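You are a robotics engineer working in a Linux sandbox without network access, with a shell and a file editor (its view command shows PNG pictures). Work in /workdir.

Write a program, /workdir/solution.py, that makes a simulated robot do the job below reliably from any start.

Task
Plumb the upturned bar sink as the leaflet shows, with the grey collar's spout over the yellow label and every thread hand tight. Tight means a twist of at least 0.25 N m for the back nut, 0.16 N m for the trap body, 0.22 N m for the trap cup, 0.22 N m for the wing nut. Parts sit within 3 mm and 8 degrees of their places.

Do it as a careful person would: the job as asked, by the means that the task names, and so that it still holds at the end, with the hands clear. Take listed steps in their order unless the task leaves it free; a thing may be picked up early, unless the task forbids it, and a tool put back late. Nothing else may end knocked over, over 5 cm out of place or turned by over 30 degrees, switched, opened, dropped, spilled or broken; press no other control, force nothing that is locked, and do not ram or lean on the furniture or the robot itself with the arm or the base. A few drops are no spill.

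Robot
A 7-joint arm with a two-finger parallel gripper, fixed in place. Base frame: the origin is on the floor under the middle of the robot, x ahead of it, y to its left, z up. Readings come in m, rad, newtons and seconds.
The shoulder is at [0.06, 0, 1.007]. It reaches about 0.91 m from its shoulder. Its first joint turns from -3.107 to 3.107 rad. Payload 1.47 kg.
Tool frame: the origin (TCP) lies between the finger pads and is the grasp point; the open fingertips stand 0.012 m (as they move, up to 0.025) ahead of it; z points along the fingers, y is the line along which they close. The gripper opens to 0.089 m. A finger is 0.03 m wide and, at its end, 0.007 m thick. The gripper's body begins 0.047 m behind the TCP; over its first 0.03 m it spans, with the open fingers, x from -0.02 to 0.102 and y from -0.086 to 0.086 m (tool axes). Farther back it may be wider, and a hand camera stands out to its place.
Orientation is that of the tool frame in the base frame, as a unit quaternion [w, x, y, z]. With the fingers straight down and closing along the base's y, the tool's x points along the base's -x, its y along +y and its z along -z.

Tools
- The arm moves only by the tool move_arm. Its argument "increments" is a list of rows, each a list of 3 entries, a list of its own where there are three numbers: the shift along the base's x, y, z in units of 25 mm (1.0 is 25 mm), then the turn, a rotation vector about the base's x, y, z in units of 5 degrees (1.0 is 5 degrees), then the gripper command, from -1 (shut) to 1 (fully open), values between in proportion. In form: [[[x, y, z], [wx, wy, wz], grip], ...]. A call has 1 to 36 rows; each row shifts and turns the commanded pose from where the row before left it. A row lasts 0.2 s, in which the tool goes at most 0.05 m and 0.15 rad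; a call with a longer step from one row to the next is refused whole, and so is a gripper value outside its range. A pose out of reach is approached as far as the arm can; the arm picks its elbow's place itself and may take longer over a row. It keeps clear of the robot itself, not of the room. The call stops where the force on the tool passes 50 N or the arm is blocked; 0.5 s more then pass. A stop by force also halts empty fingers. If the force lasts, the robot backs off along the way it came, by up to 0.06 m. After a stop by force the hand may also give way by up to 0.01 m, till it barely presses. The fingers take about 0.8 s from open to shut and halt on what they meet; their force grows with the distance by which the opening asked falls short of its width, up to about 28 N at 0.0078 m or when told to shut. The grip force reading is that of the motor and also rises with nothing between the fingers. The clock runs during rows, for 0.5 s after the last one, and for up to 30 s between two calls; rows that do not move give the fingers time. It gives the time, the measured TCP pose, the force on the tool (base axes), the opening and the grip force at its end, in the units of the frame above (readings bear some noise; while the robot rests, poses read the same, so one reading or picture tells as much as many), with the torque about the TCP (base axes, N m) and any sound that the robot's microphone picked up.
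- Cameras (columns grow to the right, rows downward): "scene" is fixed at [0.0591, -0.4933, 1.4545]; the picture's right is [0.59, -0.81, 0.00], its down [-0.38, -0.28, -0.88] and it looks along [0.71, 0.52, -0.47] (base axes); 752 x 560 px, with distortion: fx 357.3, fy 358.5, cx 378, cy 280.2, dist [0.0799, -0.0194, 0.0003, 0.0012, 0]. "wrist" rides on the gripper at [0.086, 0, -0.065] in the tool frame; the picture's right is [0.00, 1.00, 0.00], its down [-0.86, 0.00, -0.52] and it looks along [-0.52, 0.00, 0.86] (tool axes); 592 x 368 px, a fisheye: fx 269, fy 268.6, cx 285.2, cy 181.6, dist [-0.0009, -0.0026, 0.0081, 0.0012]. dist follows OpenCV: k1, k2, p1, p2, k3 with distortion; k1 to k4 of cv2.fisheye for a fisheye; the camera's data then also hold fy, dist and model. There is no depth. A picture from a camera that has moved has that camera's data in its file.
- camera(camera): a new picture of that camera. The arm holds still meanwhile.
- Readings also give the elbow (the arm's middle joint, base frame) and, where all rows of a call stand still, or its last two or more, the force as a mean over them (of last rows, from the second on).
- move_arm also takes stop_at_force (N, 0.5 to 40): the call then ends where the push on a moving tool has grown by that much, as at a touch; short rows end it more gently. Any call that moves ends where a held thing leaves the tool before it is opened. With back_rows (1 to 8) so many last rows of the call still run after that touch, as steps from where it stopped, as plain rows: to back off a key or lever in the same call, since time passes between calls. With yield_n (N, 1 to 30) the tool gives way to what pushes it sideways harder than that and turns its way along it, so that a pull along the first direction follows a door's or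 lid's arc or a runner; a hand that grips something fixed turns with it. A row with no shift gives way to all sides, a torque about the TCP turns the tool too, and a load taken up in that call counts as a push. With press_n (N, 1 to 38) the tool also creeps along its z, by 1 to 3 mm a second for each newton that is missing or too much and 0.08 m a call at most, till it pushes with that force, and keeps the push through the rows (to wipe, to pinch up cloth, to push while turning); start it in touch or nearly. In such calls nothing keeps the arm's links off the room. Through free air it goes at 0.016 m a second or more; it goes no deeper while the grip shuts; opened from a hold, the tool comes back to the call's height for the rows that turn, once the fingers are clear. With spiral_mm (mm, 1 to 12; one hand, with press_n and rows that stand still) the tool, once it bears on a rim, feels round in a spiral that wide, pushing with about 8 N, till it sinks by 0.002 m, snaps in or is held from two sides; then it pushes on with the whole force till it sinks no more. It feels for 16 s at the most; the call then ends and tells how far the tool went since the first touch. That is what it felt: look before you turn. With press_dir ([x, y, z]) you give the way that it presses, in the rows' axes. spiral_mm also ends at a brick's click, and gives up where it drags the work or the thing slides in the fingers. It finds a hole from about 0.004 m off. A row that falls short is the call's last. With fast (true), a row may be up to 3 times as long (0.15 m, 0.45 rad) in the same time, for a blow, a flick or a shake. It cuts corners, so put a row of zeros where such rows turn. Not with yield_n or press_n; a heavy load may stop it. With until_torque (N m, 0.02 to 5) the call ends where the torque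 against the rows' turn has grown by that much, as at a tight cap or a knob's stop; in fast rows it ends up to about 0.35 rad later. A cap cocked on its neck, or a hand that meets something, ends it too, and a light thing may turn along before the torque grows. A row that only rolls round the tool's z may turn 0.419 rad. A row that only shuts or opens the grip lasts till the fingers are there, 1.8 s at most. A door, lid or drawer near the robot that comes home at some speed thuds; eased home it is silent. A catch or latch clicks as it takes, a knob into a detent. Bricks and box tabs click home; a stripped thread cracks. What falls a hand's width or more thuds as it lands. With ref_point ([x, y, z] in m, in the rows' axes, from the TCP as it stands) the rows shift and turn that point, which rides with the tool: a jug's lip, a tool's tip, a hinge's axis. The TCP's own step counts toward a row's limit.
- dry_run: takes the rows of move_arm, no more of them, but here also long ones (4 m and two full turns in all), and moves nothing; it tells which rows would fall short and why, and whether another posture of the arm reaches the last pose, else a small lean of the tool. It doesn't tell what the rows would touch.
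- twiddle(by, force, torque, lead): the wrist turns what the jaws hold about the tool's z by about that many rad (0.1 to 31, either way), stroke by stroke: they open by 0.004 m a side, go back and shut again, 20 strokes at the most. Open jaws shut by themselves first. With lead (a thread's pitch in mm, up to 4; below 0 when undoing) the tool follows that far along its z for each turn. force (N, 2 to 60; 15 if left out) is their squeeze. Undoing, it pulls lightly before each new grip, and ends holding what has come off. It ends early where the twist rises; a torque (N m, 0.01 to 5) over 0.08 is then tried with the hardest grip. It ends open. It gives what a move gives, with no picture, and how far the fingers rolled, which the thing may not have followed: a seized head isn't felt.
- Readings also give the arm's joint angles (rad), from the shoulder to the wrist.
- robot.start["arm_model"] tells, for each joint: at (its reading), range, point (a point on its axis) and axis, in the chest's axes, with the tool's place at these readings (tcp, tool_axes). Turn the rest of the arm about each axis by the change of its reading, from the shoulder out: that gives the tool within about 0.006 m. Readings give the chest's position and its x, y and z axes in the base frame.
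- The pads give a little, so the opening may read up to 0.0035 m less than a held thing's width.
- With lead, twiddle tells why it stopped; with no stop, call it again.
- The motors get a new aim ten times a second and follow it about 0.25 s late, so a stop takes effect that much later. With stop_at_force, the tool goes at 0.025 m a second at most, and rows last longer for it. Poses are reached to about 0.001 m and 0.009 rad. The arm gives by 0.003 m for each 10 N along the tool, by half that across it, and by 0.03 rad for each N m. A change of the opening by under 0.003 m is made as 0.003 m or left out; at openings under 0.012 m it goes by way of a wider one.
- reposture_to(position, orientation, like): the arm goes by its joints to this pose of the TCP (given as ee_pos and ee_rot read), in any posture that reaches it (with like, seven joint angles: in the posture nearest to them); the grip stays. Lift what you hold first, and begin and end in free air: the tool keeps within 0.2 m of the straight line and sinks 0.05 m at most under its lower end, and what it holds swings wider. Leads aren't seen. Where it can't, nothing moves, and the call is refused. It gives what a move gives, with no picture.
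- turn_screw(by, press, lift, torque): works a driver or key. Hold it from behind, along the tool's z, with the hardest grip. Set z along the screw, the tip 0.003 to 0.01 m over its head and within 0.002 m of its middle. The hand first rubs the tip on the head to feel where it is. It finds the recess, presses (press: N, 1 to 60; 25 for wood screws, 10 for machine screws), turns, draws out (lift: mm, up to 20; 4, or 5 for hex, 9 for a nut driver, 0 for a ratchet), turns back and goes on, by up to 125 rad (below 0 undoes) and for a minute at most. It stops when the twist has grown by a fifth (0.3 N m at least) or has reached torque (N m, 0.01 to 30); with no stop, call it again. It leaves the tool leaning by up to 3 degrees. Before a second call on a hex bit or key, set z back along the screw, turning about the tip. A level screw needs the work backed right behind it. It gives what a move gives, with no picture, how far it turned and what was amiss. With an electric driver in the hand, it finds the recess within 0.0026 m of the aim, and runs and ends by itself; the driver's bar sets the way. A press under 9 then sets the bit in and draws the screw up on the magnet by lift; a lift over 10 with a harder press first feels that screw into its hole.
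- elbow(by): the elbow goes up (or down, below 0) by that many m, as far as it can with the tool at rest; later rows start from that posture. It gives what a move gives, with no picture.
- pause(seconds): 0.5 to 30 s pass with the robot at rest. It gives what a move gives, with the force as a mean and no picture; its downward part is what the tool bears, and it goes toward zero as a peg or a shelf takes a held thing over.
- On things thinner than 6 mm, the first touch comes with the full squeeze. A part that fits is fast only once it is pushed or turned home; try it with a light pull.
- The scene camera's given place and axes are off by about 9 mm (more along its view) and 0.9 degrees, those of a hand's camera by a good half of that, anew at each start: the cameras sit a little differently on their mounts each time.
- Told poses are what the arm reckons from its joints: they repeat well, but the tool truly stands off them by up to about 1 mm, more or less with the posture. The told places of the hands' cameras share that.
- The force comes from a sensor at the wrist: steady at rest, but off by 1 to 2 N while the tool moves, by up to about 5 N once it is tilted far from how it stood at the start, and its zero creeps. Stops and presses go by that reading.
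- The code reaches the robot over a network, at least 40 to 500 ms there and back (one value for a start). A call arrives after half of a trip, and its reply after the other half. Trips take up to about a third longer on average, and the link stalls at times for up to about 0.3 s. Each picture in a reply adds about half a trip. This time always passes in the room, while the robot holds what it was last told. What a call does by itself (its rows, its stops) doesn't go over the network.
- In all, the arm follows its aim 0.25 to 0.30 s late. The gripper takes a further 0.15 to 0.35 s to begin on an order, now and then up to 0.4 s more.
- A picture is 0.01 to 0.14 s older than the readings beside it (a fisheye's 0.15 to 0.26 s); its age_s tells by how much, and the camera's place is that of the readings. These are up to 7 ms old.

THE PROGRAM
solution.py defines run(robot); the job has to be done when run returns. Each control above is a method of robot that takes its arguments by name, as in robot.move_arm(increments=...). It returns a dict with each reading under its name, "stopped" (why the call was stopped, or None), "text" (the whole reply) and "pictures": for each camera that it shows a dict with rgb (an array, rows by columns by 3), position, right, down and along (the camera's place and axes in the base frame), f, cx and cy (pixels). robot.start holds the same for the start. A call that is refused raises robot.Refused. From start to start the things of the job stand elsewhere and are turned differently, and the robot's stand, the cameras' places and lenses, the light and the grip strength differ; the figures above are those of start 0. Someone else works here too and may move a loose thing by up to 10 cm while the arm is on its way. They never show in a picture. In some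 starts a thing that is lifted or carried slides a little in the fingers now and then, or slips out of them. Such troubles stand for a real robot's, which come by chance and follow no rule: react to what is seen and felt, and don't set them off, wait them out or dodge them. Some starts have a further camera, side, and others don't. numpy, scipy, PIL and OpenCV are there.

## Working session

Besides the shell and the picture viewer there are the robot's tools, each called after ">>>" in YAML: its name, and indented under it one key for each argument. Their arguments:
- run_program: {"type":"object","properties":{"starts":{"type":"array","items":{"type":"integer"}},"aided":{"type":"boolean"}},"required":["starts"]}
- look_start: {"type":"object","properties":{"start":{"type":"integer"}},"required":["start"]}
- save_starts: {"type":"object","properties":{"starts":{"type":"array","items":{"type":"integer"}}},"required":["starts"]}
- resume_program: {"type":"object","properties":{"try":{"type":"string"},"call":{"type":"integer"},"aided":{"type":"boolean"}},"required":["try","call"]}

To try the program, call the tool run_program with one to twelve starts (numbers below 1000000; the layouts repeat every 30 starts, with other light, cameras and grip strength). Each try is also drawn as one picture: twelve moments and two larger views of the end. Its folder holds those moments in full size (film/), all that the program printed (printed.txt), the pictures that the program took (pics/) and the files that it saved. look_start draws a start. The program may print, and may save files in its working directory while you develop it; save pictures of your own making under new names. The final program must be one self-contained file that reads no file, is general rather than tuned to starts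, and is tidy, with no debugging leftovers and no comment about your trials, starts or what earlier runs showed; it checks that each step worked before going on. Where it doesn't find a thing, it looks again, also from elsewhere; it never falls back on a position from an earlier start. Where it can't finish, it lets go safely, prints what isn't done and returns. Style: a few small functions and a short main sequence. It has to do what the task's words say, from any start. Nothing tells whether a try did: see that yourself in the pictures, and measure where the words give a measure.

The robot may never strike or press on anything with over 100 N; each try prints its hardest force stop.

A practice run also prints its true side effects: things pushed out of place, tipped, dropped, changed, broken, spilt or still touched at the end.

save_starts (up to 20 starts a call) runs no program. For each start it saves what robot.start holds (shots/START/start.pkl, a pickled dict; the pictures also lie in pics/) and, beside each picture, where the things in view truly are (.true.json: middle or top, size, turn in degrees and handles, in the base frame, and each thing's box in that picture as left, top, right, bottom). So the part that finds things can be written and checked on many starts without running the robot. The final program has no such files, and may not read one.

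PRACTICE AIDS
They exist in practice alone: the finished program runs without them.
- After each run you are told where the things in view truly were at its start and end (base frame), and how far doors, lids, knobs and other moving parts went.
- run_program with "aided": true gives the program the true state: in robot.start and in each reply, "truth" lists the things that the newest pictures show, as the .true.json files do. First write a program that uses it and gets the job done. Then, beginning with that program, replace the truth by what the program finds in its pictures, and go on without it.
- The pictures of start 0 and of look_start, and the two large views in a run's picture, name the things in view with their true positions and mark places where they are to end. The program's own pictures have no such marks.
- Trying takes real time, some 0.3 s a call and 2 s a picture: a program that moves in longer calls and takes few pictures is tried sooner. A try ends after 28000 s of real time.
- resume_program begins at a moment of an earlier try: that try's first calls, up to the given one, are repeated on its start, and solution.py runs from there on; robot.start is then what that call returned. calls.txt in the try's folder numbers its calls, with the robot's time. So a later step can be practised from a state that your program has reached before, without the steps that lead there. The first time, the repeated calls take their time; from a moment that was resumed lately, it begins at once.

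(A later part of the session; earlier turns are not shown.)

```bash
cd /workdir; cat src/5_* src/6_*
```

```text
# ---------------------------------------------------------------- picking up and setting down

TILTS = (0, 0.09, 0.17, 0.27, 0.38, 0.5, 0.62, 0.73, 0.84)


@dataclass
class Hold:
    """A way to hold a part."""
    part: Part
    inside: np.ndarray          # the part's pose in the tool frame
    width: float                # of what is between the fingers
    opening: float              # with which they come and go
    final: bool                 # whether the part can go to its place like this
    cost: float

    @property
    def hang(self):
        """How far the fingers or the part reach from the TCP."""
        return max(0.025, norm(self.inside[:3, 3]))

    def tool(self, pos, yaw):
        """The tool pose that holds the part level at pos while the hand faces yaw."""
        tool = inv(self.inside)
        facing = tool[:2, 0] + tool[:2, 2]
        return frame(pos, yaw - np.arctan2(facing[1], facing[0])) @ tool


def alike(part, pose, yaw):
    """Of the poses in which a part looks the same, the one that is turned nearest to a yaw."""
    turn = yaw - heading(pose)
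    return pose @ frame((), part.period * round(turn / part.period) if part.period else turn)


def pinch(point, ground, yaw, tilt, roll, width):
    """The tool pose that puts the fingertips at a point, or as near to it as the ground lets them."""
    edge = min(0.015, 0.0025 / max(np.sin(tilt), 0.01))
    lowest = ground + 0.001 + edge * abs(np.sin(tilt)) + (width / 2 + 0.015) * abs(np.sin(roll))
    return hand((*point[:2], max(point[2], lowest)), yaw, tilt, roll) @ frame((0.015 - edge, 0, -tip(width)))


def directions(bench, part, on_rails):
    """Yaws of the hand that suit a part, each with how far it is off the best one."""
    pose, rails = bench.poses[part], heading(bench.poses[REST])
    if part.along:
        axis, skews = heading(pose), (0,) if part.becomes else (0, -0.4, 0.4, -0.8, 0.8)
    elif on_rails and part is WASHER:
        axis, skews = rails, (0, -0.12, 0.12)
    else:
        yaws = bench.arm.bearing(pose[:3, 3]) + np.arange(-2.8, 2.9, 0.2)
        return [(yaw, 0) for yaw in yaws if not on_rails or abs(np.sin(yaw - rails)) > 0.55]
    return [(axis + flip + skew, abs(skew)) for flip, skew in product((0, np.pi), skews)]


def holds(bench, part, ground):
    """The ways to take a part where it lies, each with its tool pose. A part that lies askew is best taken by its
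    highest wall or across its level width."""
    on_rails = ground == RAILS
    ground -= 0.008 * (on_rails and part is WASHER)
    rolls = (0, -0.13, 0.13, -0.26, 0.26, -0.45, 0.45) if part.becomes and part.along else (0,)
    for (yaw, skew), tilt, roll, side in product(directions(bench, part, on_rails), {part.tilt, *TILTS}, rolls, part.sides):
        pose = alike(part, bench.poses[part], yaw)
        across = (pose @ frame((), yaw - heading(pose)))[:3, 1]
        width = part.width / 2 - np.sqrt(part.bore ** 2 - 0.015 ** 2) if side else part.width
        opening = 0.05 if skew > 0.2 else width + (0.01 if side else 0.012 if part is WING_NUT else 0.015)
        point = carry(pose, (part.grip_x, 0, part.tips)) + side * (part.width - width) / 2 * across
        tool = pinch(point, ground, yaw, tilt, roll, width)
        if carry(tool, (0, 0, tip(width)))[2] > point[2] + 0.008:
            continue
        final = (tilt <= 0.17 if part is WASHER else tilt == part.tilt) and skew < 0.2 and bool(side) == part.soft
        final = final and slant_of(pose) < 0.001 and (not part.becomes or np.cos(yaw - heading(pose)) > 0)
        cost = 2 * (not final) + abs(tilt) * (1 + 4 * part.soft) + skew + abs(roll) + 0.25 * abs(side)
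        cost += 0.05 * abs(wrap(yaw - bench.arm.bearing(point))) + 8 * (-side * across[2] if side else abs(across[2]))
        cost += 0.2 * abs(np.sin(yaw - heading(pose))) * (part is COLLAR)
        cost += 0.5 * sum(norm(point - place) < 0.04 and np.cos(yaw - tried) > 0.8 for place, tried in bench.misses)
        yield Hold(part, inv(tool) @ pose, width, opening, final, cost), tool


def over_part(hold, tool):
    """The pose from which a part is looked at before it is taken."""
    return raised(tool, hold.part.height - hold.part.tips + 0.045)


def choose_hold(bench, step, part):
    """The best hold that the arm reaches with room for the hand, and its tool pose."""
    arm, pose, options = bench.arm, bench.poses[part], []
    ground = max(round(pose[2, 3] - part.origin - part.radius * np.sin(slant_of(pose)), 4), TABLE)
    but = (part, REST) if part.soft else (part,)
    for hold, tool in holds(bench, part, ground):
        fingertips = np.vstack([hand_balls(width, tool) for width in (hold.opening, hold.width)])
        fingertips = fingertips[fingertips[:, 3] < 0.005]
        if step.part not in (COLLAR, BODY) or len(part.boxes) == 1 or prism_gap(fingertips, pose, part.boxes[-1:], 1) > 0.003:
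            room = bench.clearance(hand_balls(hold.opening, tool), but, ground)
            options += [(hold.cost - 50 * min(room, 0.012), len(options), hold, tool)] * int(room > 0.002)
    for _, _, hold, tool in sorted(options):
        if (arm.reaches(tool) and arm.reaches(over_part(hold, tool))
                and bench.clearance(arm.balls(tool, hold.opening), but, ground) > 0.002
                and (part is not step.part or not hold.final or approach(bench, step, hold) is not None)):
            return hold, tool
    raise Trouble("the hand finds no room to take it")


def hover(bench, step):
    """Choose a hold and look at the part from just above it; choose anew if it lies otherwise than was thought."""
    for _ in range(4):
        hold, tool = choose_hold(bench, step, bench.form(step.part))
        bench.arm.travel(over_part(hold, tool), bench.cruise(), hold.opening)
        bench.locate(step.part)
        if hold.part in bench.poses:
            thought = tool @ hold.inside
            pose = bench.poses[hold.part] = alike(hold.part, bench.poses[hold.part], heading(thought))
            if abs(wrap(heading(pose) - heading(thought))) < 0.3 and norm((pose - thought)[2] * (1, 1, 0, 30)) < 0.15:
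                return hold, frame(pose[:3, 3], wrap(heading(pose) - heading(thought))) @ frame(-thought[:3, 3]) @ tool
    raise Trouble("it cannot be made out")


def pick_up(bench, step):
    arm, (hold, tool) = bench.arm, hover(bench, step)
    part, pose = hold.part, bench.poses.pop(hold.part)
    bench.misses.append((pose[:3, 3], heading(tool)))
    above = raised(tool, part.height - part.tips + 0.012)
    arm.move(above)
    arm.settle(above, hold.inside[:3, 3])
    thin = part.height < 0.006 and tool[2, 3] - tip(hold.width) > pose[2, 3]
    if arm.feel(raised(tool, -0.003 * thin), 3) and arm.pose[2, 3] > tool[2, 3] + 0.002:
        raise Trouble("the fingers met something on the way down")
    if thin:
        arm.go(raised(arm.pose, 0.001))
    if not arm.clamp(hold.width):
        raise Trouble("the fingers did not close on it")
    across = hold.inside[1, 3]
    hold.inside = inv(arm.pose) @ frame(pose[:3, 3], heading(pose))
    hold.inside[1, 3] = across
    bench.held = hold
    bench.misses.pop()


def check_hold(bench, view):
    """See where the level part sits in the fingers, as it may have slid."""
    hold, arm = bench.held, bench.arm
    if not arm.holds:
        raise Trouble("it slipped out of the fingers")
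    note("hold", hold.part, arm.pose @ hold.inside)
    level = trace(view, hold.part.outline, arm.pose @ hold.inside, 0.005)
    sunk = refine([view], hold.part.outline, level[0], SPACE, (0.002, 0.0013, 0.001))
    pose, share = sunk if abs(sunk[0] - level[0])[2, 3] > 0.002 and sunk[1] > level[1] else level
    note("plan", hold.part, pose, share=share, shift=1000 * (inv(arm.pose) @ pose - hold.inside)[:3, 3])
    if share < 0.25:
        raise Trouble("it sits askew in the fingers")
    hold.inside = inv(arm.pose) @ pose


def let_go(bench):
    bench.arm.grip(bench.held.opening)
    bench.held = None


def parking(bench, hold):
    """An open place with room for hand and wrist: the tool pose that sets the part there, and the upright one over it."""
    arm, best = bench.arm, (0.008, None)
    for place, turn in product(bench.open_places()[:25], (-1.05, 1.05, -1.57, 1.57)):
        yaw = arm.bearing(place) + turn
        goal = hold.tool(place + (0, 0, hold.part.origin), yaw)
        room = bench.clearance(arm.balls(goal, hold.opening)) if arm.reaches(goal) else 0
        best = max(best, (room, (goal, hand((*place[:2], bench.cruise(hold.hang)), yaw))), key=lambda option: option[0])
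        if room > 0.024:
            break
    if best[1] is None:
        raise Trouble("there is no open place for it")
    return best[1]


def set_aside(bench):
    """Stand the held part on an open place, where the upright hand can take it."""
    arm, hold = bench.arm, bench.held
    if hold.part.becomes and hold.final:
        hold.part, hold.inside, hold.final = hold.part.becomes, hold.inside @ hold.part.laid, False
    goal, upright = parking(bench, hold)
    arm.travel(upright, upright[2, 3])
    arm.travel(raised(goal, 0.05), upright[2, 3])
    arm.feel(raised(goal, -0.006), 3)
    if not arm.holds:
        raise Trouble("it slipped out of the fingers")
    pose = arm.pose @ hold.inside
    let_go(bench)
    bench.poses[hold.part] = frame((*pose[:2, 3], TABLE + hold.part.origin), heading(pose))
    arm.move(raised(arm.aim, 0.03), step=0.01)
    arm.travel(upright, upright[2, 3])


def seek(bench, step):
    """Look closely at the likeliest places of a lost part. Tells whether it is at one of them."""
    for _ in range(3):
        if not bench.find_lost(step.part):
            break
        place = bench.poses[bench.form(step.part)][:3, 3]
        try:
            return bool(hover(bench, step))
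        except Trouble:
            bench.misses.append((place, np.nan))
    bench.poses.pop(bench.form(step.part), None)
    return False


def fetch(bench, step):
    """Take a step's part in a hold that fits its place, by way of open places if need be."""
    for _ in range(5):
        pick_up(bench, step)
        if bench.held.final and bench.held.part is step.part:
            return
        set_aside(bench)
    raise Trouble("no hold fits its place")


# ---------------------------------------------------------------- fitting

ATTEMPTS = 8
FIRST_STROKE = 1.2      # turned under a light push, so that a thread catches
FORK = 0.013            # opening of the fingers astride the wing nut's wings
FORK_PLAY = 0.3
HOOK_SLANT = 0.18       # of a rubber ring that is hooked over its post
PUSHES = [(0, 22), (1.57, 25), (0.8, 30), (-0.8, 38)]      # turn of the hand, force


def facings(bench, step):
    """Yaws in which the hand may work at a step's place, the best first."""
    sink = bench.poses[SINK]
    if step.part is WING_NUT:
        return heading(sink) + FIRST_STROKE / 2 + np.array([0, np.pi])
    if step.post:
        return heading(sink) + np.array([0, -0.1, 0.1, -0.2, 0.2, -0.3, 0.3, -0.45, 0.45])
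    return bench.arm.bearing(sink[:3, 3]) + np.array([0, 0.6, -0.6, 1.2, -1.2, 1.8])


def roomiest(bench, step, tools, width, stroke=0.0):
    """Of some poses, the first that the arm reaches with room for the hand and for a stroke of the wrist, or None."""
    arm, but = bench.arm, () if step.post else (SINK,)
    tools = [tool for tool in tools if arm.reaches(tool) and arm.posture(tool)[6] + stroke < WRIST_LIMIT + 0.05]
    rooms = [min(bench.clearance(arm.balls(tool, width) + (0, 0, 0.005, 0), but), 0.006) for tool in tools]
    return tools[np.argmax(rooms)] if tools and max(rooms) > -0.002 else None


def approach(bench, step, hold):
    """The tool pose at which the held part comes to rest on its place, or None."""
    foot = bench.post(step, step.rests)
    if step.yaw is None:
        tools = [hold.tool(foot, yaw) for yaw in facings(bench, step)]
    else:
        tools = [frame(foot, heading(bench.poses[SINK]) + step.yaw) @ inv(hold.inside)]
    return roomiest(bench, step, tools, hold.opening, FIRST_STROKE * bool(step.turn))


def sight_post(bench, step, tool, height, mouth):
    """Come to over a tool pose at a step's place and follow the sink by a mouth there. Gives the picture."""
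    arm, look = bench.arm, tool @ frame((0 if step.post else -0.05, 0, 0))
    for pose in arm.way_up(look, height)[-1:] * bool(step.post) + [look]:
        arm.travel(pose, height)
        view = bench.look()
        bench.track_sink(view, mouth)
    return view


def line_up(bench, step):
    """Carry the held part to just over its place. Gives the pose at which it will rest."""
    arm, hold = bench.arm, bench.held
    goal = approach(bench, step, hold)
    if goal is None:
        raise Trouble("the hand finds no room at its place")
    check_hold(bench, sight_post(bench, step, raised(goal, step.rim - step.rests + 0.045), bench.cruise(hold.hang), step.mouth))
    if step.yaw is None:
        goal = hold.tool(bench.post(step, step.rests), heading(goal))
    else:
        goal = frame(bench.post(step, step.rests), heading(bench.poses[SINK]) + step.yaw) @ inv(hold.inside)
    if step.part.soft:
        goal = hooked(goal, hold)
    arm.move(raised(goal, step.rim - step.rests + 0.025), step=0.015)
    above = raised(goal, step.rim - step.rests + 0.007 + 0.005 * step.part.soft)
    arm.move(above, step=0.01, stop_at_force=5)
    arm.settle(above, hold.inside[:3, 3])
    return goal


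def lower(bench, step, goal):
    """Let a rigid part down over its post, feeling for the way if it catches."""
    arm, hold = bench.arm, bench.held

    def high():
        return (arm.pose @ hold.inside)[2, 3] > step.rests + 0.002

    arm.feel(goal, step=0.002)
    if high():
        arm.send((0, 0, 0), (0, 0, 0), 8, press_n=4)
    if high() and (arm.pose @ hold.inside)[2, 3] > step.rim - 0.004:
        arm.send((0, 0, 0), (0, 0, 0), 3, press_n=8, spiral_mm=3)
    if high():
        arm.feel(raised(arm.pose, goal[2, 3] - arm.pose[2, 3] - 0.003), 10, step=0.002)
    if high():
        raise Trouble("it does not go down over its place")
    felt = (arm.pose @ hold.inside)[:2, 3] - bench.post(step, 0)[:2]
    bench.poses[SINK] = frame(felt) @ bench.poses[SINK]


def hooked(tool, hold):
    """The tool pose that slants a ring about its middle, its free side low and a little beyond the post."""
    side = np.sign(hold.inside[1, 3])
    middle = frame(hold.inside[:3, 3])
    return tool @ middle @ frame((0, 0.002 * side, 0), 0, 0, HOOK_SLANT * side) @ inv(middle)


def hook_on(bench, step, goal):
    """Lower a slanted rubber ring till the finger in it is on the rim, and draw its free side against the post."""
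    arm, hold = bench.arm, bench.held
    back = unit((goal[:3, 3] - carry(goal, hold.inside[:3, 3] * (0, 1, 0))) * (1, 1, 0))
    arm.feel(raised(goal, -0.005), 3, step=0.002)
    note("hook", step.part, arm.pose @ hold.inside)
    if (arm.pose @ hold.inside)[2, 3] > step.rim + 0.002:
        raise Trouble("it does not go over its post")
    arm.go(frame(0.003 * back) @ raised(goal, (arm.pose - goal)[2, 3]), step=0.001)
    arm.feel(raised(arm.aim, -0.003), 3, step=0.002)
    note("hook", step.part, arm.pose @ hold.inside)


def put_on(bench, step):
    """Bring a step's part onto its post, start its thread if it has one, and let go."""
    arm = bench.arm
    fetch(bench, step)
    goal = line_up(bench, step)
    (hook_on if step.part.soft else lower)(bench, step, goal)
    if step.turn:
        foot = carry(arm.pose, bench.held.inside[:3, 3]) - arm.pose[:3, 3]
        arm.roll(FIRST_STROKE, 0.12, press_n=4, until_torque=0.15, ref_point=foot.tolist())
    bench.turned = FIRST_STROKE
    let_go(bench)


def foot_height(bench, step):
    """How far down its thread a part has come."""
    return step.rests + (step.seat - step.rests) * min(bench.turned / step.turn, 1) if step.turn else step.seat


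def look_again(bench, step):
    """Follow the sink with the part on its post. Gives the picture."""
    arm, part, foot = bench.arm, step.part, foot_height(bench, step)
    top = max(step.rim + 0.005, foot + part.height)
    tool = roomiest(bench, step, [hand(bench.post(step, top + 0.065), yaw) for yaw in facings(bench, step)], arm.width)
    if tool is None:
        raise Trouble("the hand finds no room at its place")
    mouth = step.mouth if part.crown is None else placed(part.crown, frame((0, 0, foot - TABLE)))
    return sight_post(bench, step, tool, bench.cruise(), mouth)


def aim_spout(bench, step):
    """Look where the collar's spout points, and turn the collar till it is over the label."""
    arm, part, yaw = bench.arm, step.part, heading(bench.poses[SINK]) + step.yaw
    grip = hand(bench.post(step, step.seat + part.tips + tip(part.width)), yaw)
    for _ in range(4):
        arm.travel(raised(grip, 0.08), bench.cruise(), part.width + 0.015)
        pose, share = trace(bench.look(), part.outline, frame(bench.post(step, step.seat), yaw), 0.003, np.arange(-0.5, 0.5, 0.03))
        off = wrap(heading(pose) - yaw)
        note("spout", part, pose, share=share, off=np.degrees(off))
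        if arm.feel(grip @ frame((), -off)) or not arm.clamp(part.width) or share < 0.25:
            raise Trouble("it is not on its seat")
        arm.roll(off, 0.05)
        arm.grip(part.width + 0.015)
        if abs(off) < 0.05:
            return
    raise Trouble("its spout does not come over the label")


def push_home(bench, step):
    """Push a part down with the fingertips until it is felt on its seat, harder and from other sides if it sticks."""
    arm, part, facing = bench.arm, step.part, heading(bench.arm.aim)
    top = step.seat + part.height
    for turn, force in PUSHES:
        sides = [hand(bench.post(step, top + tip(step.push)), facing + turn * part.soft - flip) for flip in (0, np.pi)]
        goal = roomiest(bench, step, sorted(sides, key=lambda side: abs(wrap(heading(side) - facing))), step.push)
        if goal is None:
            continue
        clear = raised(goal, max(step.rim - top, 0) + 0.015)
        arm.roll(arm.posture(goal)[6] - arm.joints[6])
        arm.move(clear, step.push, still=2)
        arm.settle(clear, (0, 0, 0))
        arm.feel(raised(goal, -0.0004 * force - 0.002), force)
        over = arm.pose[2, 3] - tip(arm.opening) - top
        note("push", part, arm.pose, over=1000 * over)
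        if arm.go(clear, step.push + 0.012, step=0.015):
            arm.move(clear, step=0.015)
        if abs(over) < 0.0022:
            return
        if over < 0:
            raise Trouble("it is not on its post")
    raise Trouble("it does not go down to its seat")


def stroke(arm, step, free_run, zero):
    """Turn on to the wrist's limit: briskly for a free run, then slowly, and in small steps once the twist rises.
    Tells whether the thread is tight."""
    lead, small_steps = (step.rests - step.seat) / step.turn, 0
    if free_run > 0.2:
        arm.roll(min(free_run, WRIST_LIMIT - arm.joints[6]), 0.25, lead, until_torque=0.15)
    for _ in range(60):
        if arm.twist - zero >= step.twist:
            return True
        room = WRIST_LIMIT - arm.joints[6]
        if room < 0.05:
            break
        small_steps = 6 if arm.stopped or arm.twist - zero > 0.09 else small_steps - 1
        if small_steps > 0:
            arm.roll(0.03, still=2)
        else:
            arm.roll(min(room, 2.3), 0.065, lead, until_torque=0.08)
    return False


def grip_again(bench, step, foot):
    """Turn the open hand back and grip a round part anew. Gives the twist that the open hand reads."""
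    arm, part = bench.arm, step.part
    arm.grip(part.width + 0.013)
    arm.roll(-WRIST_LIMIT - arm.joints[6])
    goal = hand(bench.post(step, foot + part.tips + tip(part.width)), heading(arm.aim))
    arm.move(raised(goal, max((arm.aim - goal)[2, 3], 0)))
    arm.move(goal, stop_at_force=6)
    arm.settle(goal, (0, 0, 0))
    zero = arm.twist
    if not arm.clamp(part.width):
        raise Trouble("it is not on its place")
    return zero


def fork_again(bench, step, foot, wings):
    """Lift the fingers off the wing nut, turn back and set them astride its wings, which lie about along the yaw wings."""
    arm, low = bench.arm, bench.post(step, foot + 0.0125 + tip(FORK))
    arm.move(raised(arm.aim, max(low[2] + 0.013 - arm.aim[2, 3], 0)))
    start = (arm.joints[6] + wrap(heading(arm.pose) - wings) + WRIST_LIMIT) % np.pi - WRIST_LIMIT
    arm.roll(start - arm.joints[6])
    for yaw in heading(arm.aim) - np.array([0, 0.3, 0.6, -0.3, -0.6]):
        arm.move(raised(hand(low, yaw), 0.013), FORK, still=2, stop_at_force=8)
        zero = arm.twist
        if not arm.feel(hand(low, yaw)) or arm.pose[2, 3] < low[2] + 0.002:
            return zero
    raise Trouble("the fingers do not go astride its wings")


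def tighten(bench, step, view):
    """Screw a part down stroke by stroke until the wrist feels the twist asked."""
    arm, part, play = bench.arm, step.part, FORK_PLAY * (step.part is WING_NUT)
    if play:
        seen, share = trace(view, part.outline, frame(bench.post(step, foot_height(bench, step))), 0.003, part.yaws(0.1))
        note("wings", part, seen, share=share)
        wings = heading(seen)
    limit, tight = max(bench.turned, step.turn) + 10, False
    while not tight and bench.turned < limit:
        foot = foot_height(bench, step)
        zero = fork_again(bench, step, foot, wings) if play else grip_again(bench, step, foot)
        start = arm.joints[6]
        tight = stroke(arm, step, step.turn - bench.turned - 2, zero)
        bench.turned += arm.joints[6] - start - play
        wings = heading(arm.pose) + play
        note("stroke", step.part, arm.pose, turned=bench.turned, twist=arm.twist - zero)
    if play:
        arm.roll(-play)
    else:
        arm.grip(part.width + 0.013)
    if not tight or bench.turned < 0.75 * step.turn:
        raise Trouble("its thread does not run to a tight seat")


def finish(bench, step):
    """Bring a part that is on its post to its seat."""
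    bench.top = max(bench.top, step.rests + step.part.height)
    view = look_again(bench, step)
    if step.part is COLLAR:
        aim_spout(bench, step)
    if step.push:
        push_home(bench, step)
    if step.turn:
        tighten(bench, step, view)


def free_hand(bench):
    arm = bench.arm
    arm.aim = arm.pose
    if bench.held and arm.holds:
        set_aside(bench)
    elif arm.holds:
        arm.grip(arm.opening + 0.012)
    bench.held = None


def fit(bench, step):
    """Do a step. After any trouble, look at the whole table again. A part that was let go on its post is twice taken
    to be there, and so is one that lies nowhere else."""
    bench.turned, bench.misses, on_post = 0.0, [], 0
    for attempt in range(ATTEMPTS):
        try:
            if attempt or not bench.form(step.part):
                free_hand(bench)
                bench.survey((0, 0.12, -0.12)[attempt % 3], step.part if attempt else None)
            if not on_post and (bench.form(step.part) or seek(bench, step)):
                put_on(bench, step)
                on_post = 2
            finish(bench, step)
        except (Trouble, bench.arm.robot.Refused) as trouble:
            print(f"{step.part.name}: {trouble}")
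            on_post = max(on_post - 1, 0)
        else:
            bench.loose.remove(step.part)
            bench.stack.append(([(step.post, 0, 0, 0, step.part.radius)], step.seat + step.part.height))
            note("fitted", step.part, None)
            return True
    return False


def withdraw(bench):
    """Put down whatever is still held, and lift the hand clear."""
    arm = bench.arm
    try:
        free_hand(bench)
    except (Trouble, arm.robot.Refused):
        arm.feel(raised(arm.pose, TABLE - arm.pose[2, 3]), 3, step=0.02)
        arm.grip(arm.opening + 0.012)
    for pose in arm.way_up(arm.pose, bench.cruise(0.06)):
        arm.go(pose)


def run(robot):
    bench, to_do = Bench(Arm(robot)), list(STEPS)
    while to_do and fit(bench, to_do[0]):
        to_do.pop(0)
    withdraw(bench)
    print(f"Not done: {', '.join(step.part.name for step in to_do)}" if to_do else "All parts are fitted.")
```

```bash
cd /workdir/dev; cat shim.py drops.py sum.py lg.py show.py off.py ed.py build.py; for s in 193 194 195; do echo ==== $s; grep -n '@@' ../runs/040_start$s/log.txt | cut -c1-160; done
```

```text
import time as _time, traceback as _tb
_T={'meta':[], 'last':{}, 'n':0, 'things':[]}
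_log=open('log.txt','w')
def _w(*a):
    print(*a,file=_log); _log.flush()
def _truth(shape,pose):
    c=[t for t in _T['things'] if t['name'] in shape.name or shape.name in t['name']]
    if not c: return None
    t=min(c,key=lambda t:norm(np.array(t['centre'])-pose[:3,3]) if pose is not None else -t['centre'][2])
    return t
def _origin(t):
    c=np.array(t['centre'],float); y=np.radians(t['yaw']); u=np.array([np.cos(y),np.sin(y),0]); v=np.array([-u[1],u[0],0])
    if t['name']=='bar sink': return c-0.035*u-(0,0,0.078),y
    if t['name']=='overflow collar': return c+0.014*u-(0,0,0.009),y+np.pi
    if t['name']=='trap body': return (c-0.016*u-0.008*v,y+np.pi/2) if t['tilt']>45 else (c-0.016*v-(0,0,0.037),y+np.pi)
    return c-(0,0,t['size'][2]/2),y
def _form(k): return next((f.index(k) for f in FORMS.values() if k in f),0)
def note(tag,shape,pose,**k):
    s=f"## {tag} {shape.name} "+' '.join(f'{a}={np.round(b,2).tolist()}' for a,b in k.items())
    if tag=='fitted':
        _R.camera(camera='wrist') if _T['aided'] else None
        s+=' '+' | '.join(f"{t['name']} {t['centre']} {t['yaw']} {t['tilt']}" for t in _T['things'] if t['name'] in shape.name or t['name']=='bar sink')
        s+=f" t={_T.get('time')} n={_T['n']}"
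    elif tag not in('stroke','push'):
        t=_truth(shape,pose); s+=f" at {np.round(pose[:3,3],4)} yaw {np.degrees(heading(pose)):.1f}"
        if t:
            o,y=_origin(t); s+=f" ERR {np.round(1000*(pose[:3,3]-o),1)} {np.degrees(wrap(heading(pose)-y)):.1f} tilt {t['tilt']}"
    _w(s)
class _Spy:
    def __init__(s,r): s.r=r; s.start=r.start; s.Refused=r.Refused
    def __getattr__(s,name):
        def call(**k):
            who='>'.join(f.name for f in _tb.extract_stack()[:-1] if f.name in globals() and f.name not in('run','_run','fit','put_on','fetch','finish','_pick') or f.name in('travel','settle','survey','feel','grip','roll'))
            try: r=getattr(s.r,name)(**k)
            except s.Refused as e: _w('REFUSED',who,name,e); raise
            _T['n']+=1; _T['last']=r
            if name=='camera':
                _T['things']=r.get('truth',[]); _w(_T['n'],who,'camera')
                b=_T.get('bench'); h=b and b.held
                _T['meta'].append(dict(n=_T['n'],who=who,truth=_T['things'],mount=b and b.mount.copy(),pose=b and b.arm.pose.copy(),opening=b and b.arm.opening,white=b and b.white_point,
                    held=h and (h.part.name,_form(h.part),h.inside.copy()),poses=b and {(k.name,_form(k)):v.copy() for k,v in b.poses.items()}))
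                import pickle; pickle.dump(_T['meta'],open('meta.pkl','wb'))
                return r
            _T['time']=r['time']
            w,x,y,z=r['ee_rot']; R=Rotation.from_quat([x,y,z,w]).as_matrix()
            extra=[l for l in r['text'].split('\n') if l.split(':')[0] not in ('time','ee_pos','ee_rot','wrist_force','torque','opening','grip_force','joint angles','elbow','chest position','chest axes','mean force','stopped','joints allow a turn about the tool\'s z of') and l!=r['stopped']]
            _w(_T['n'],f"{r['time']}",who,name[:3],*[a for a in k if a in('press_n','spiral_mm')],r['ee_pos'],f"y{np.arctan2(R[1,0],R[0,0]):.2f} t{np.degrees(np.arccos(np.clip(-R[2,2],-1,1))):.0f} j{r['joint angles'][6]:.2f} F{r['wrist_force']} T{r['torque'][2]} o{r['opening']} g{r['grip_force']}",('STOP '+r['stopped'][:110]) if r['stopped'] else '',*extra)
            return r
        return call
_run=run
_init=Bench.__init__
def _i(s,arm): _init(s,arm); _T['bench']=s
Bench.__init__=_i
_pick=pick_up
def pick_up(bench,step):
    _pick(bench,step)
    if _T['aided']: _R.camera(camera='wrist'); note('took',bench.held.part,bench.arm.pose@bench.held.inside)
def print(*a,**k):
    import builtins
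    builtins.print(*a,**k)
    if 'file' not in k: _w('@@',*a)
def run(robot):
    global _R
    _R=_Spy(robot); _T['aided']='truth' in robot.start
    _run(_R)

_pick2=pick_up; _dropped=set(); _rng=np.random.default_rng()
_ODDS={'blue washer':.6,'clamp disc':.2,'wing nut':.7,'lower black gasket':.5,'upper black gasket':.3,'overflow collar':.2,'back nut':.2,'trap body':.5,'red seal':.5,'dip tube':.7,'trap cup':.7}
def pick_up(bench,step):
    _pick2(bench,step); name=step.part.name
    if name not in _dropped:
        _dropped.add(name)
        if _rng.random()<_ODDS[name]:
            arm=bench.arm; h=_rng.uniform(0.03,0.1); d=_rng.uniform(-0.015,0.015,2)
            arm.go(raised(arm.aim,0.02)); arm.go(frame(d)@raised(arm.aim,h-0.02)); w=arm.width; arm.grip(bench.held.opening+0.004); arm.go(raised(arm.aim,0.03)); arm.grip(w)
            raise Trouble(f'INJECTED DROP {h:.2f}')
# one compact block per run: sum.py PREFIX [regex of ## tags to show]
import sys,glob,re
pat=sys.argv[2] if len(sys.argv)>2 else None
for d in sorted(glob.glob(f'/workdir/runs/{sys.argv[1]}*')):
    n=0;t=0;out=[]
    for l in open(d+'/log.txt'):
        m=re.match(r'(\d+) ([\d.]+)? ?',l)
        if m: n=int(m.group(1)); t=m.group(2) or t
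        if l.startswith('@@') or l.startswith('REFUSED') or (pat and l.startswith('##') and re.search(pat,l)):
            l=re.sub(r'; the commanded.*','',l.rstrip()); l=re.sub(r'(?<![\d])0\.(\d)',r'.\1',l); l=re.sub(r' +',' ',l).replace(', ',' ')
            out.append(f'  {n} {l[3:170]}')
    print(d.split('/')[-1],f'n={n} t={t}'); print('\n'.join(out))
# compact view of a log: lg.py run from to [grep-out regex]
import sys,re
run,a,b=sys.argv[1],int(sys.argv[2]),int(sys.argv[3]); skip=sys.argv[4] if len(sys.argv)>4 else None
n=0
for l in open(f'/workdir/runs/{run}/log.txt'):
    m=re.match(r'(\d+) ',l)
    if m: n=int(m.group(1))
    if a<=n<=b and not(skip and re.search(skip,l)):
        l=re.sub(r'^(\d+) [\d.]+ ',r'\1 ',l); l=l.replace(' mov','').replace(', ',' ').replace('stopped in row','row').replace('; the commanded pose is now the measured one','')
        l=re.sub(r'the force on the tool changed.*','force',l); l=re.sub(r'the torque.*','torque',l); l=re.sub(r'(?<![\d])0\.(\d)',r'.\1',l)
        print(l.rstrip()[:190])
# show.py RUN size n1 n2 ... : wrist pictures by call number (centre crop if size<368)
from off import *
M={m['n']:m for m in meta(sys.argv[1])}; ims=[]; k=float(sys.argv[2])
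for n in sys.argv[3:]:
    m=M[int(n)]; im=Image.open(m['file']).convert('RGB')
    if k>1: w=592/k/2;h=368/k/2; im=im.crop((296-w,190-h,296+w,190+h)).resize((592,368),Image.BICUBIC)
    ImageDraw.Draw(im).text((3,3),n+' '+m['who'],fill='yellow'); ims.append(im)
save(ims,min(len(ims),3 if len(ims)!=4 else 2))
# offline access to the pictures of a run
import sys,glob,json,pickle,os
sys.path.insert(0,'/workdir/dev')
from sol import *
import sol
from PIL import Image,ImageDraw
sol.note=lambda *a,**k:None
def pic(f):
    d=json.load(open(f[:-3]+'json')); d['rgb']=np.array(Image.open(f).convert('RGB')); return d
def pics(run): return [f for f in sorted(glob.glob(f'/workdir/runs/{run}/pics/*_wrist.png'),key=lambda f:int(os.path.basename(f).split('_')[0])) if '/000_' not in f]
def project(view,points):
    seen,l=carry(inv(view.pose),points),view.picture
    r=np.hypot(seen[...,0],seen[...,1])+1e-9; a=np.arctan2(r,seen[...,2]); s=a*np.polyval([*l['dist'][::-1],1.0],a**2)/r
    return np.c_[l['f']*s*seen[...,0]+l['cx'],l['fy']*s*seen[...,1]+l['cy']]
def draw(view,outs,crop=None,k=3,text='',size=200):
    px=[project(view,view.pose[:3,3]+view.rays(o[view.facing(o)])[0]) for o in outs]
    if crop is None:
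        c=(px[0].min(0)+px[0].max(0))/2; crop=(int(c[0]-size/2),int(c[1]-size/2),int(c[0]+size/2),int(c[1]+size/2))
    m=Image.fromarray(view.picture['rgb']).crop(crop); m=m.resize((int(m.width*k),int(m.height*k)),Image.BICUBIC); d=ImageDraw.Draw(m)
    for p,c in zip(px,('red','lime','cyan','yellow')):
        for x,y in (p+0.5-crop[:2])*k: d.ellipse((x-1,y-1,x+1,y+1),fill=c)
    d.text((3,3),text,fill='yellow'); return m
def save(ims,cols,out='/tmp/a.png'):
    w=max(m.width for m in ims);h=max(m.height for m in ims)
    W=Image.new('RGB',(w*cols,h*((len(ims)+cols-1)//cols)))
    for i,m in enumerate(ims): W.paste(m,(w*(i%cols),h*(i//cols)))
    W.save(out)
def meta(run):
    M=pickle.load(open(f'/workdir/runs/{run}/meta.pkl','rb')); F=pics(run)[-len(M):] if len(pics(run))>=len(M) else None
    assert F, (run,len(M),len(pics(run)))
    for m,f in zip(M,F): m['file']=f
    return M
def view(m): return View(pic(m['file']),m['mount'].copy())
def origin(t):
    c=np.array(t['centre'],float); y=np.radians(t['yaw']); u=np.array([np.cos(y),np.sin(y),0]); v=np.array([-u[1],u[0],0])
    if t['name']=='bar sink': return frame(c-0.035*u-(0,0,0.078),y)
    if t['name']=='overflow collar': return frame(c+0.014*u-(0,0,0.009),y+np.pi)
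    if t['name']=='trap body': return frame(c-0.016*u-0.037*v+(0,0,0.003),y+np.pi/2) if t['tilt']>45 else frame(c-0.016*v-(0,0,0.037),y+np.pi)
    return frame(c-(0,0,t['size'][2]/2),y)
def true(m,name,near=None):
    c=[t for t in m['truth'] if t['name'] in name]
    if not c: return None,None
    t=min(c,key=lambda t:norm(np.array(t['centre'])-near) if near is not None else 0); return origin(t),t
def part_of(held):
    name,lying,_=held
    return LYING_BODY if lying else BODY if name=='trap body' else next(p for p in SEARCH_ORDER if p.name==name)
import glob
def _f(f): return glob.glob(f'/workdir/src/{f}*')[0] if not f.startswith(('src/','dev/')) else '/workdir/'+f
def sub(f,a,b):
    f=_f(f); s=open(f).read(); assert s.count(a)==1,(f,a,s.count(a)); open(f,'w').write(s.replace(a,b))
def between(f,a,b,new):
    f=_f(f); s=open(f).read(); i=s.index(a); j=s.index(b,i+1) if b else len(s); open(f,'w').write(s[:i]+new+s[j:])
import glob,sys
s=''.join(open(f).read() for f in sorted(glob.glob('/workdir/src/[0-9]_*.py')))
open('/workdir/dev/sol.py','w').write(s)
if len(sys.argv)>1:
    for f in sys.argv[2:]: s+='\n\n'+open(f).read()
    open('/workdir/solution.py','w').write(s)
==== 193
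76:@@ blue washer: INJECTED DROP 0.04
544:@@ back nut: a move was stopped (the held thing left the tool; the commanded pose is now the measured one)
791:@@ red seal: a move was stopped (the held thing left the tool; the commanded pose is now the measured one)
850:@@ red seal: it is not on its post
885:@@ red seal: it is not on its post
920:@@ red seal: it is not on its post
958:@@ red seal: it is not on its post
993:@@ red seal: it is not on its post
1032:@@ red seal: it is not on its post
1068:@@ red seal: it is not on its post
1070:@@ Not done: red seal, dip tube, trap cup
==== 194
122:@@ clamp disc: INJECTED DROP 0.09
222:@@ wing nut: INJECTED DROP 0.04
428:@@ lower black gasket: INJECTED DROP 0.06
492:@@ lower black gasket: it is not on its post
532:@@ lower black gasket: it is not on its post
573:@@ lower black gasket: it is not on its post
614:@@ lower black gasket: it is not on its post
656:@@ lower black gasket: it is not on its post
696:@@ lower black gasket: it is not on its post
737:@@ lower black gasket: it is not on its post
739:@@ Not done: lower black gasket, overflow collar, upper black gasket, back nut, trap body, red seal, dip tube, trap cup
==== 195
71:@@ blue washer: INJECTED DROP 0.08
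121:@@ blue washer: it is not on its post
172:@@ blue washer: it is not on its post
219:@@ blue washer: it is not on its post
266:@@ blue washer: it is not on its post
314:@@ blue washer: it is not on its post
361:@@ blue washer: it is not on its post
412:@@ blue washer: it is not on its post
414:@@ Not done: blue washer, clamp disc, wing nut, lower black gasket, overflow collar, upper black gasket, back nut, trap body, red seal, dip tube, trap cup
```

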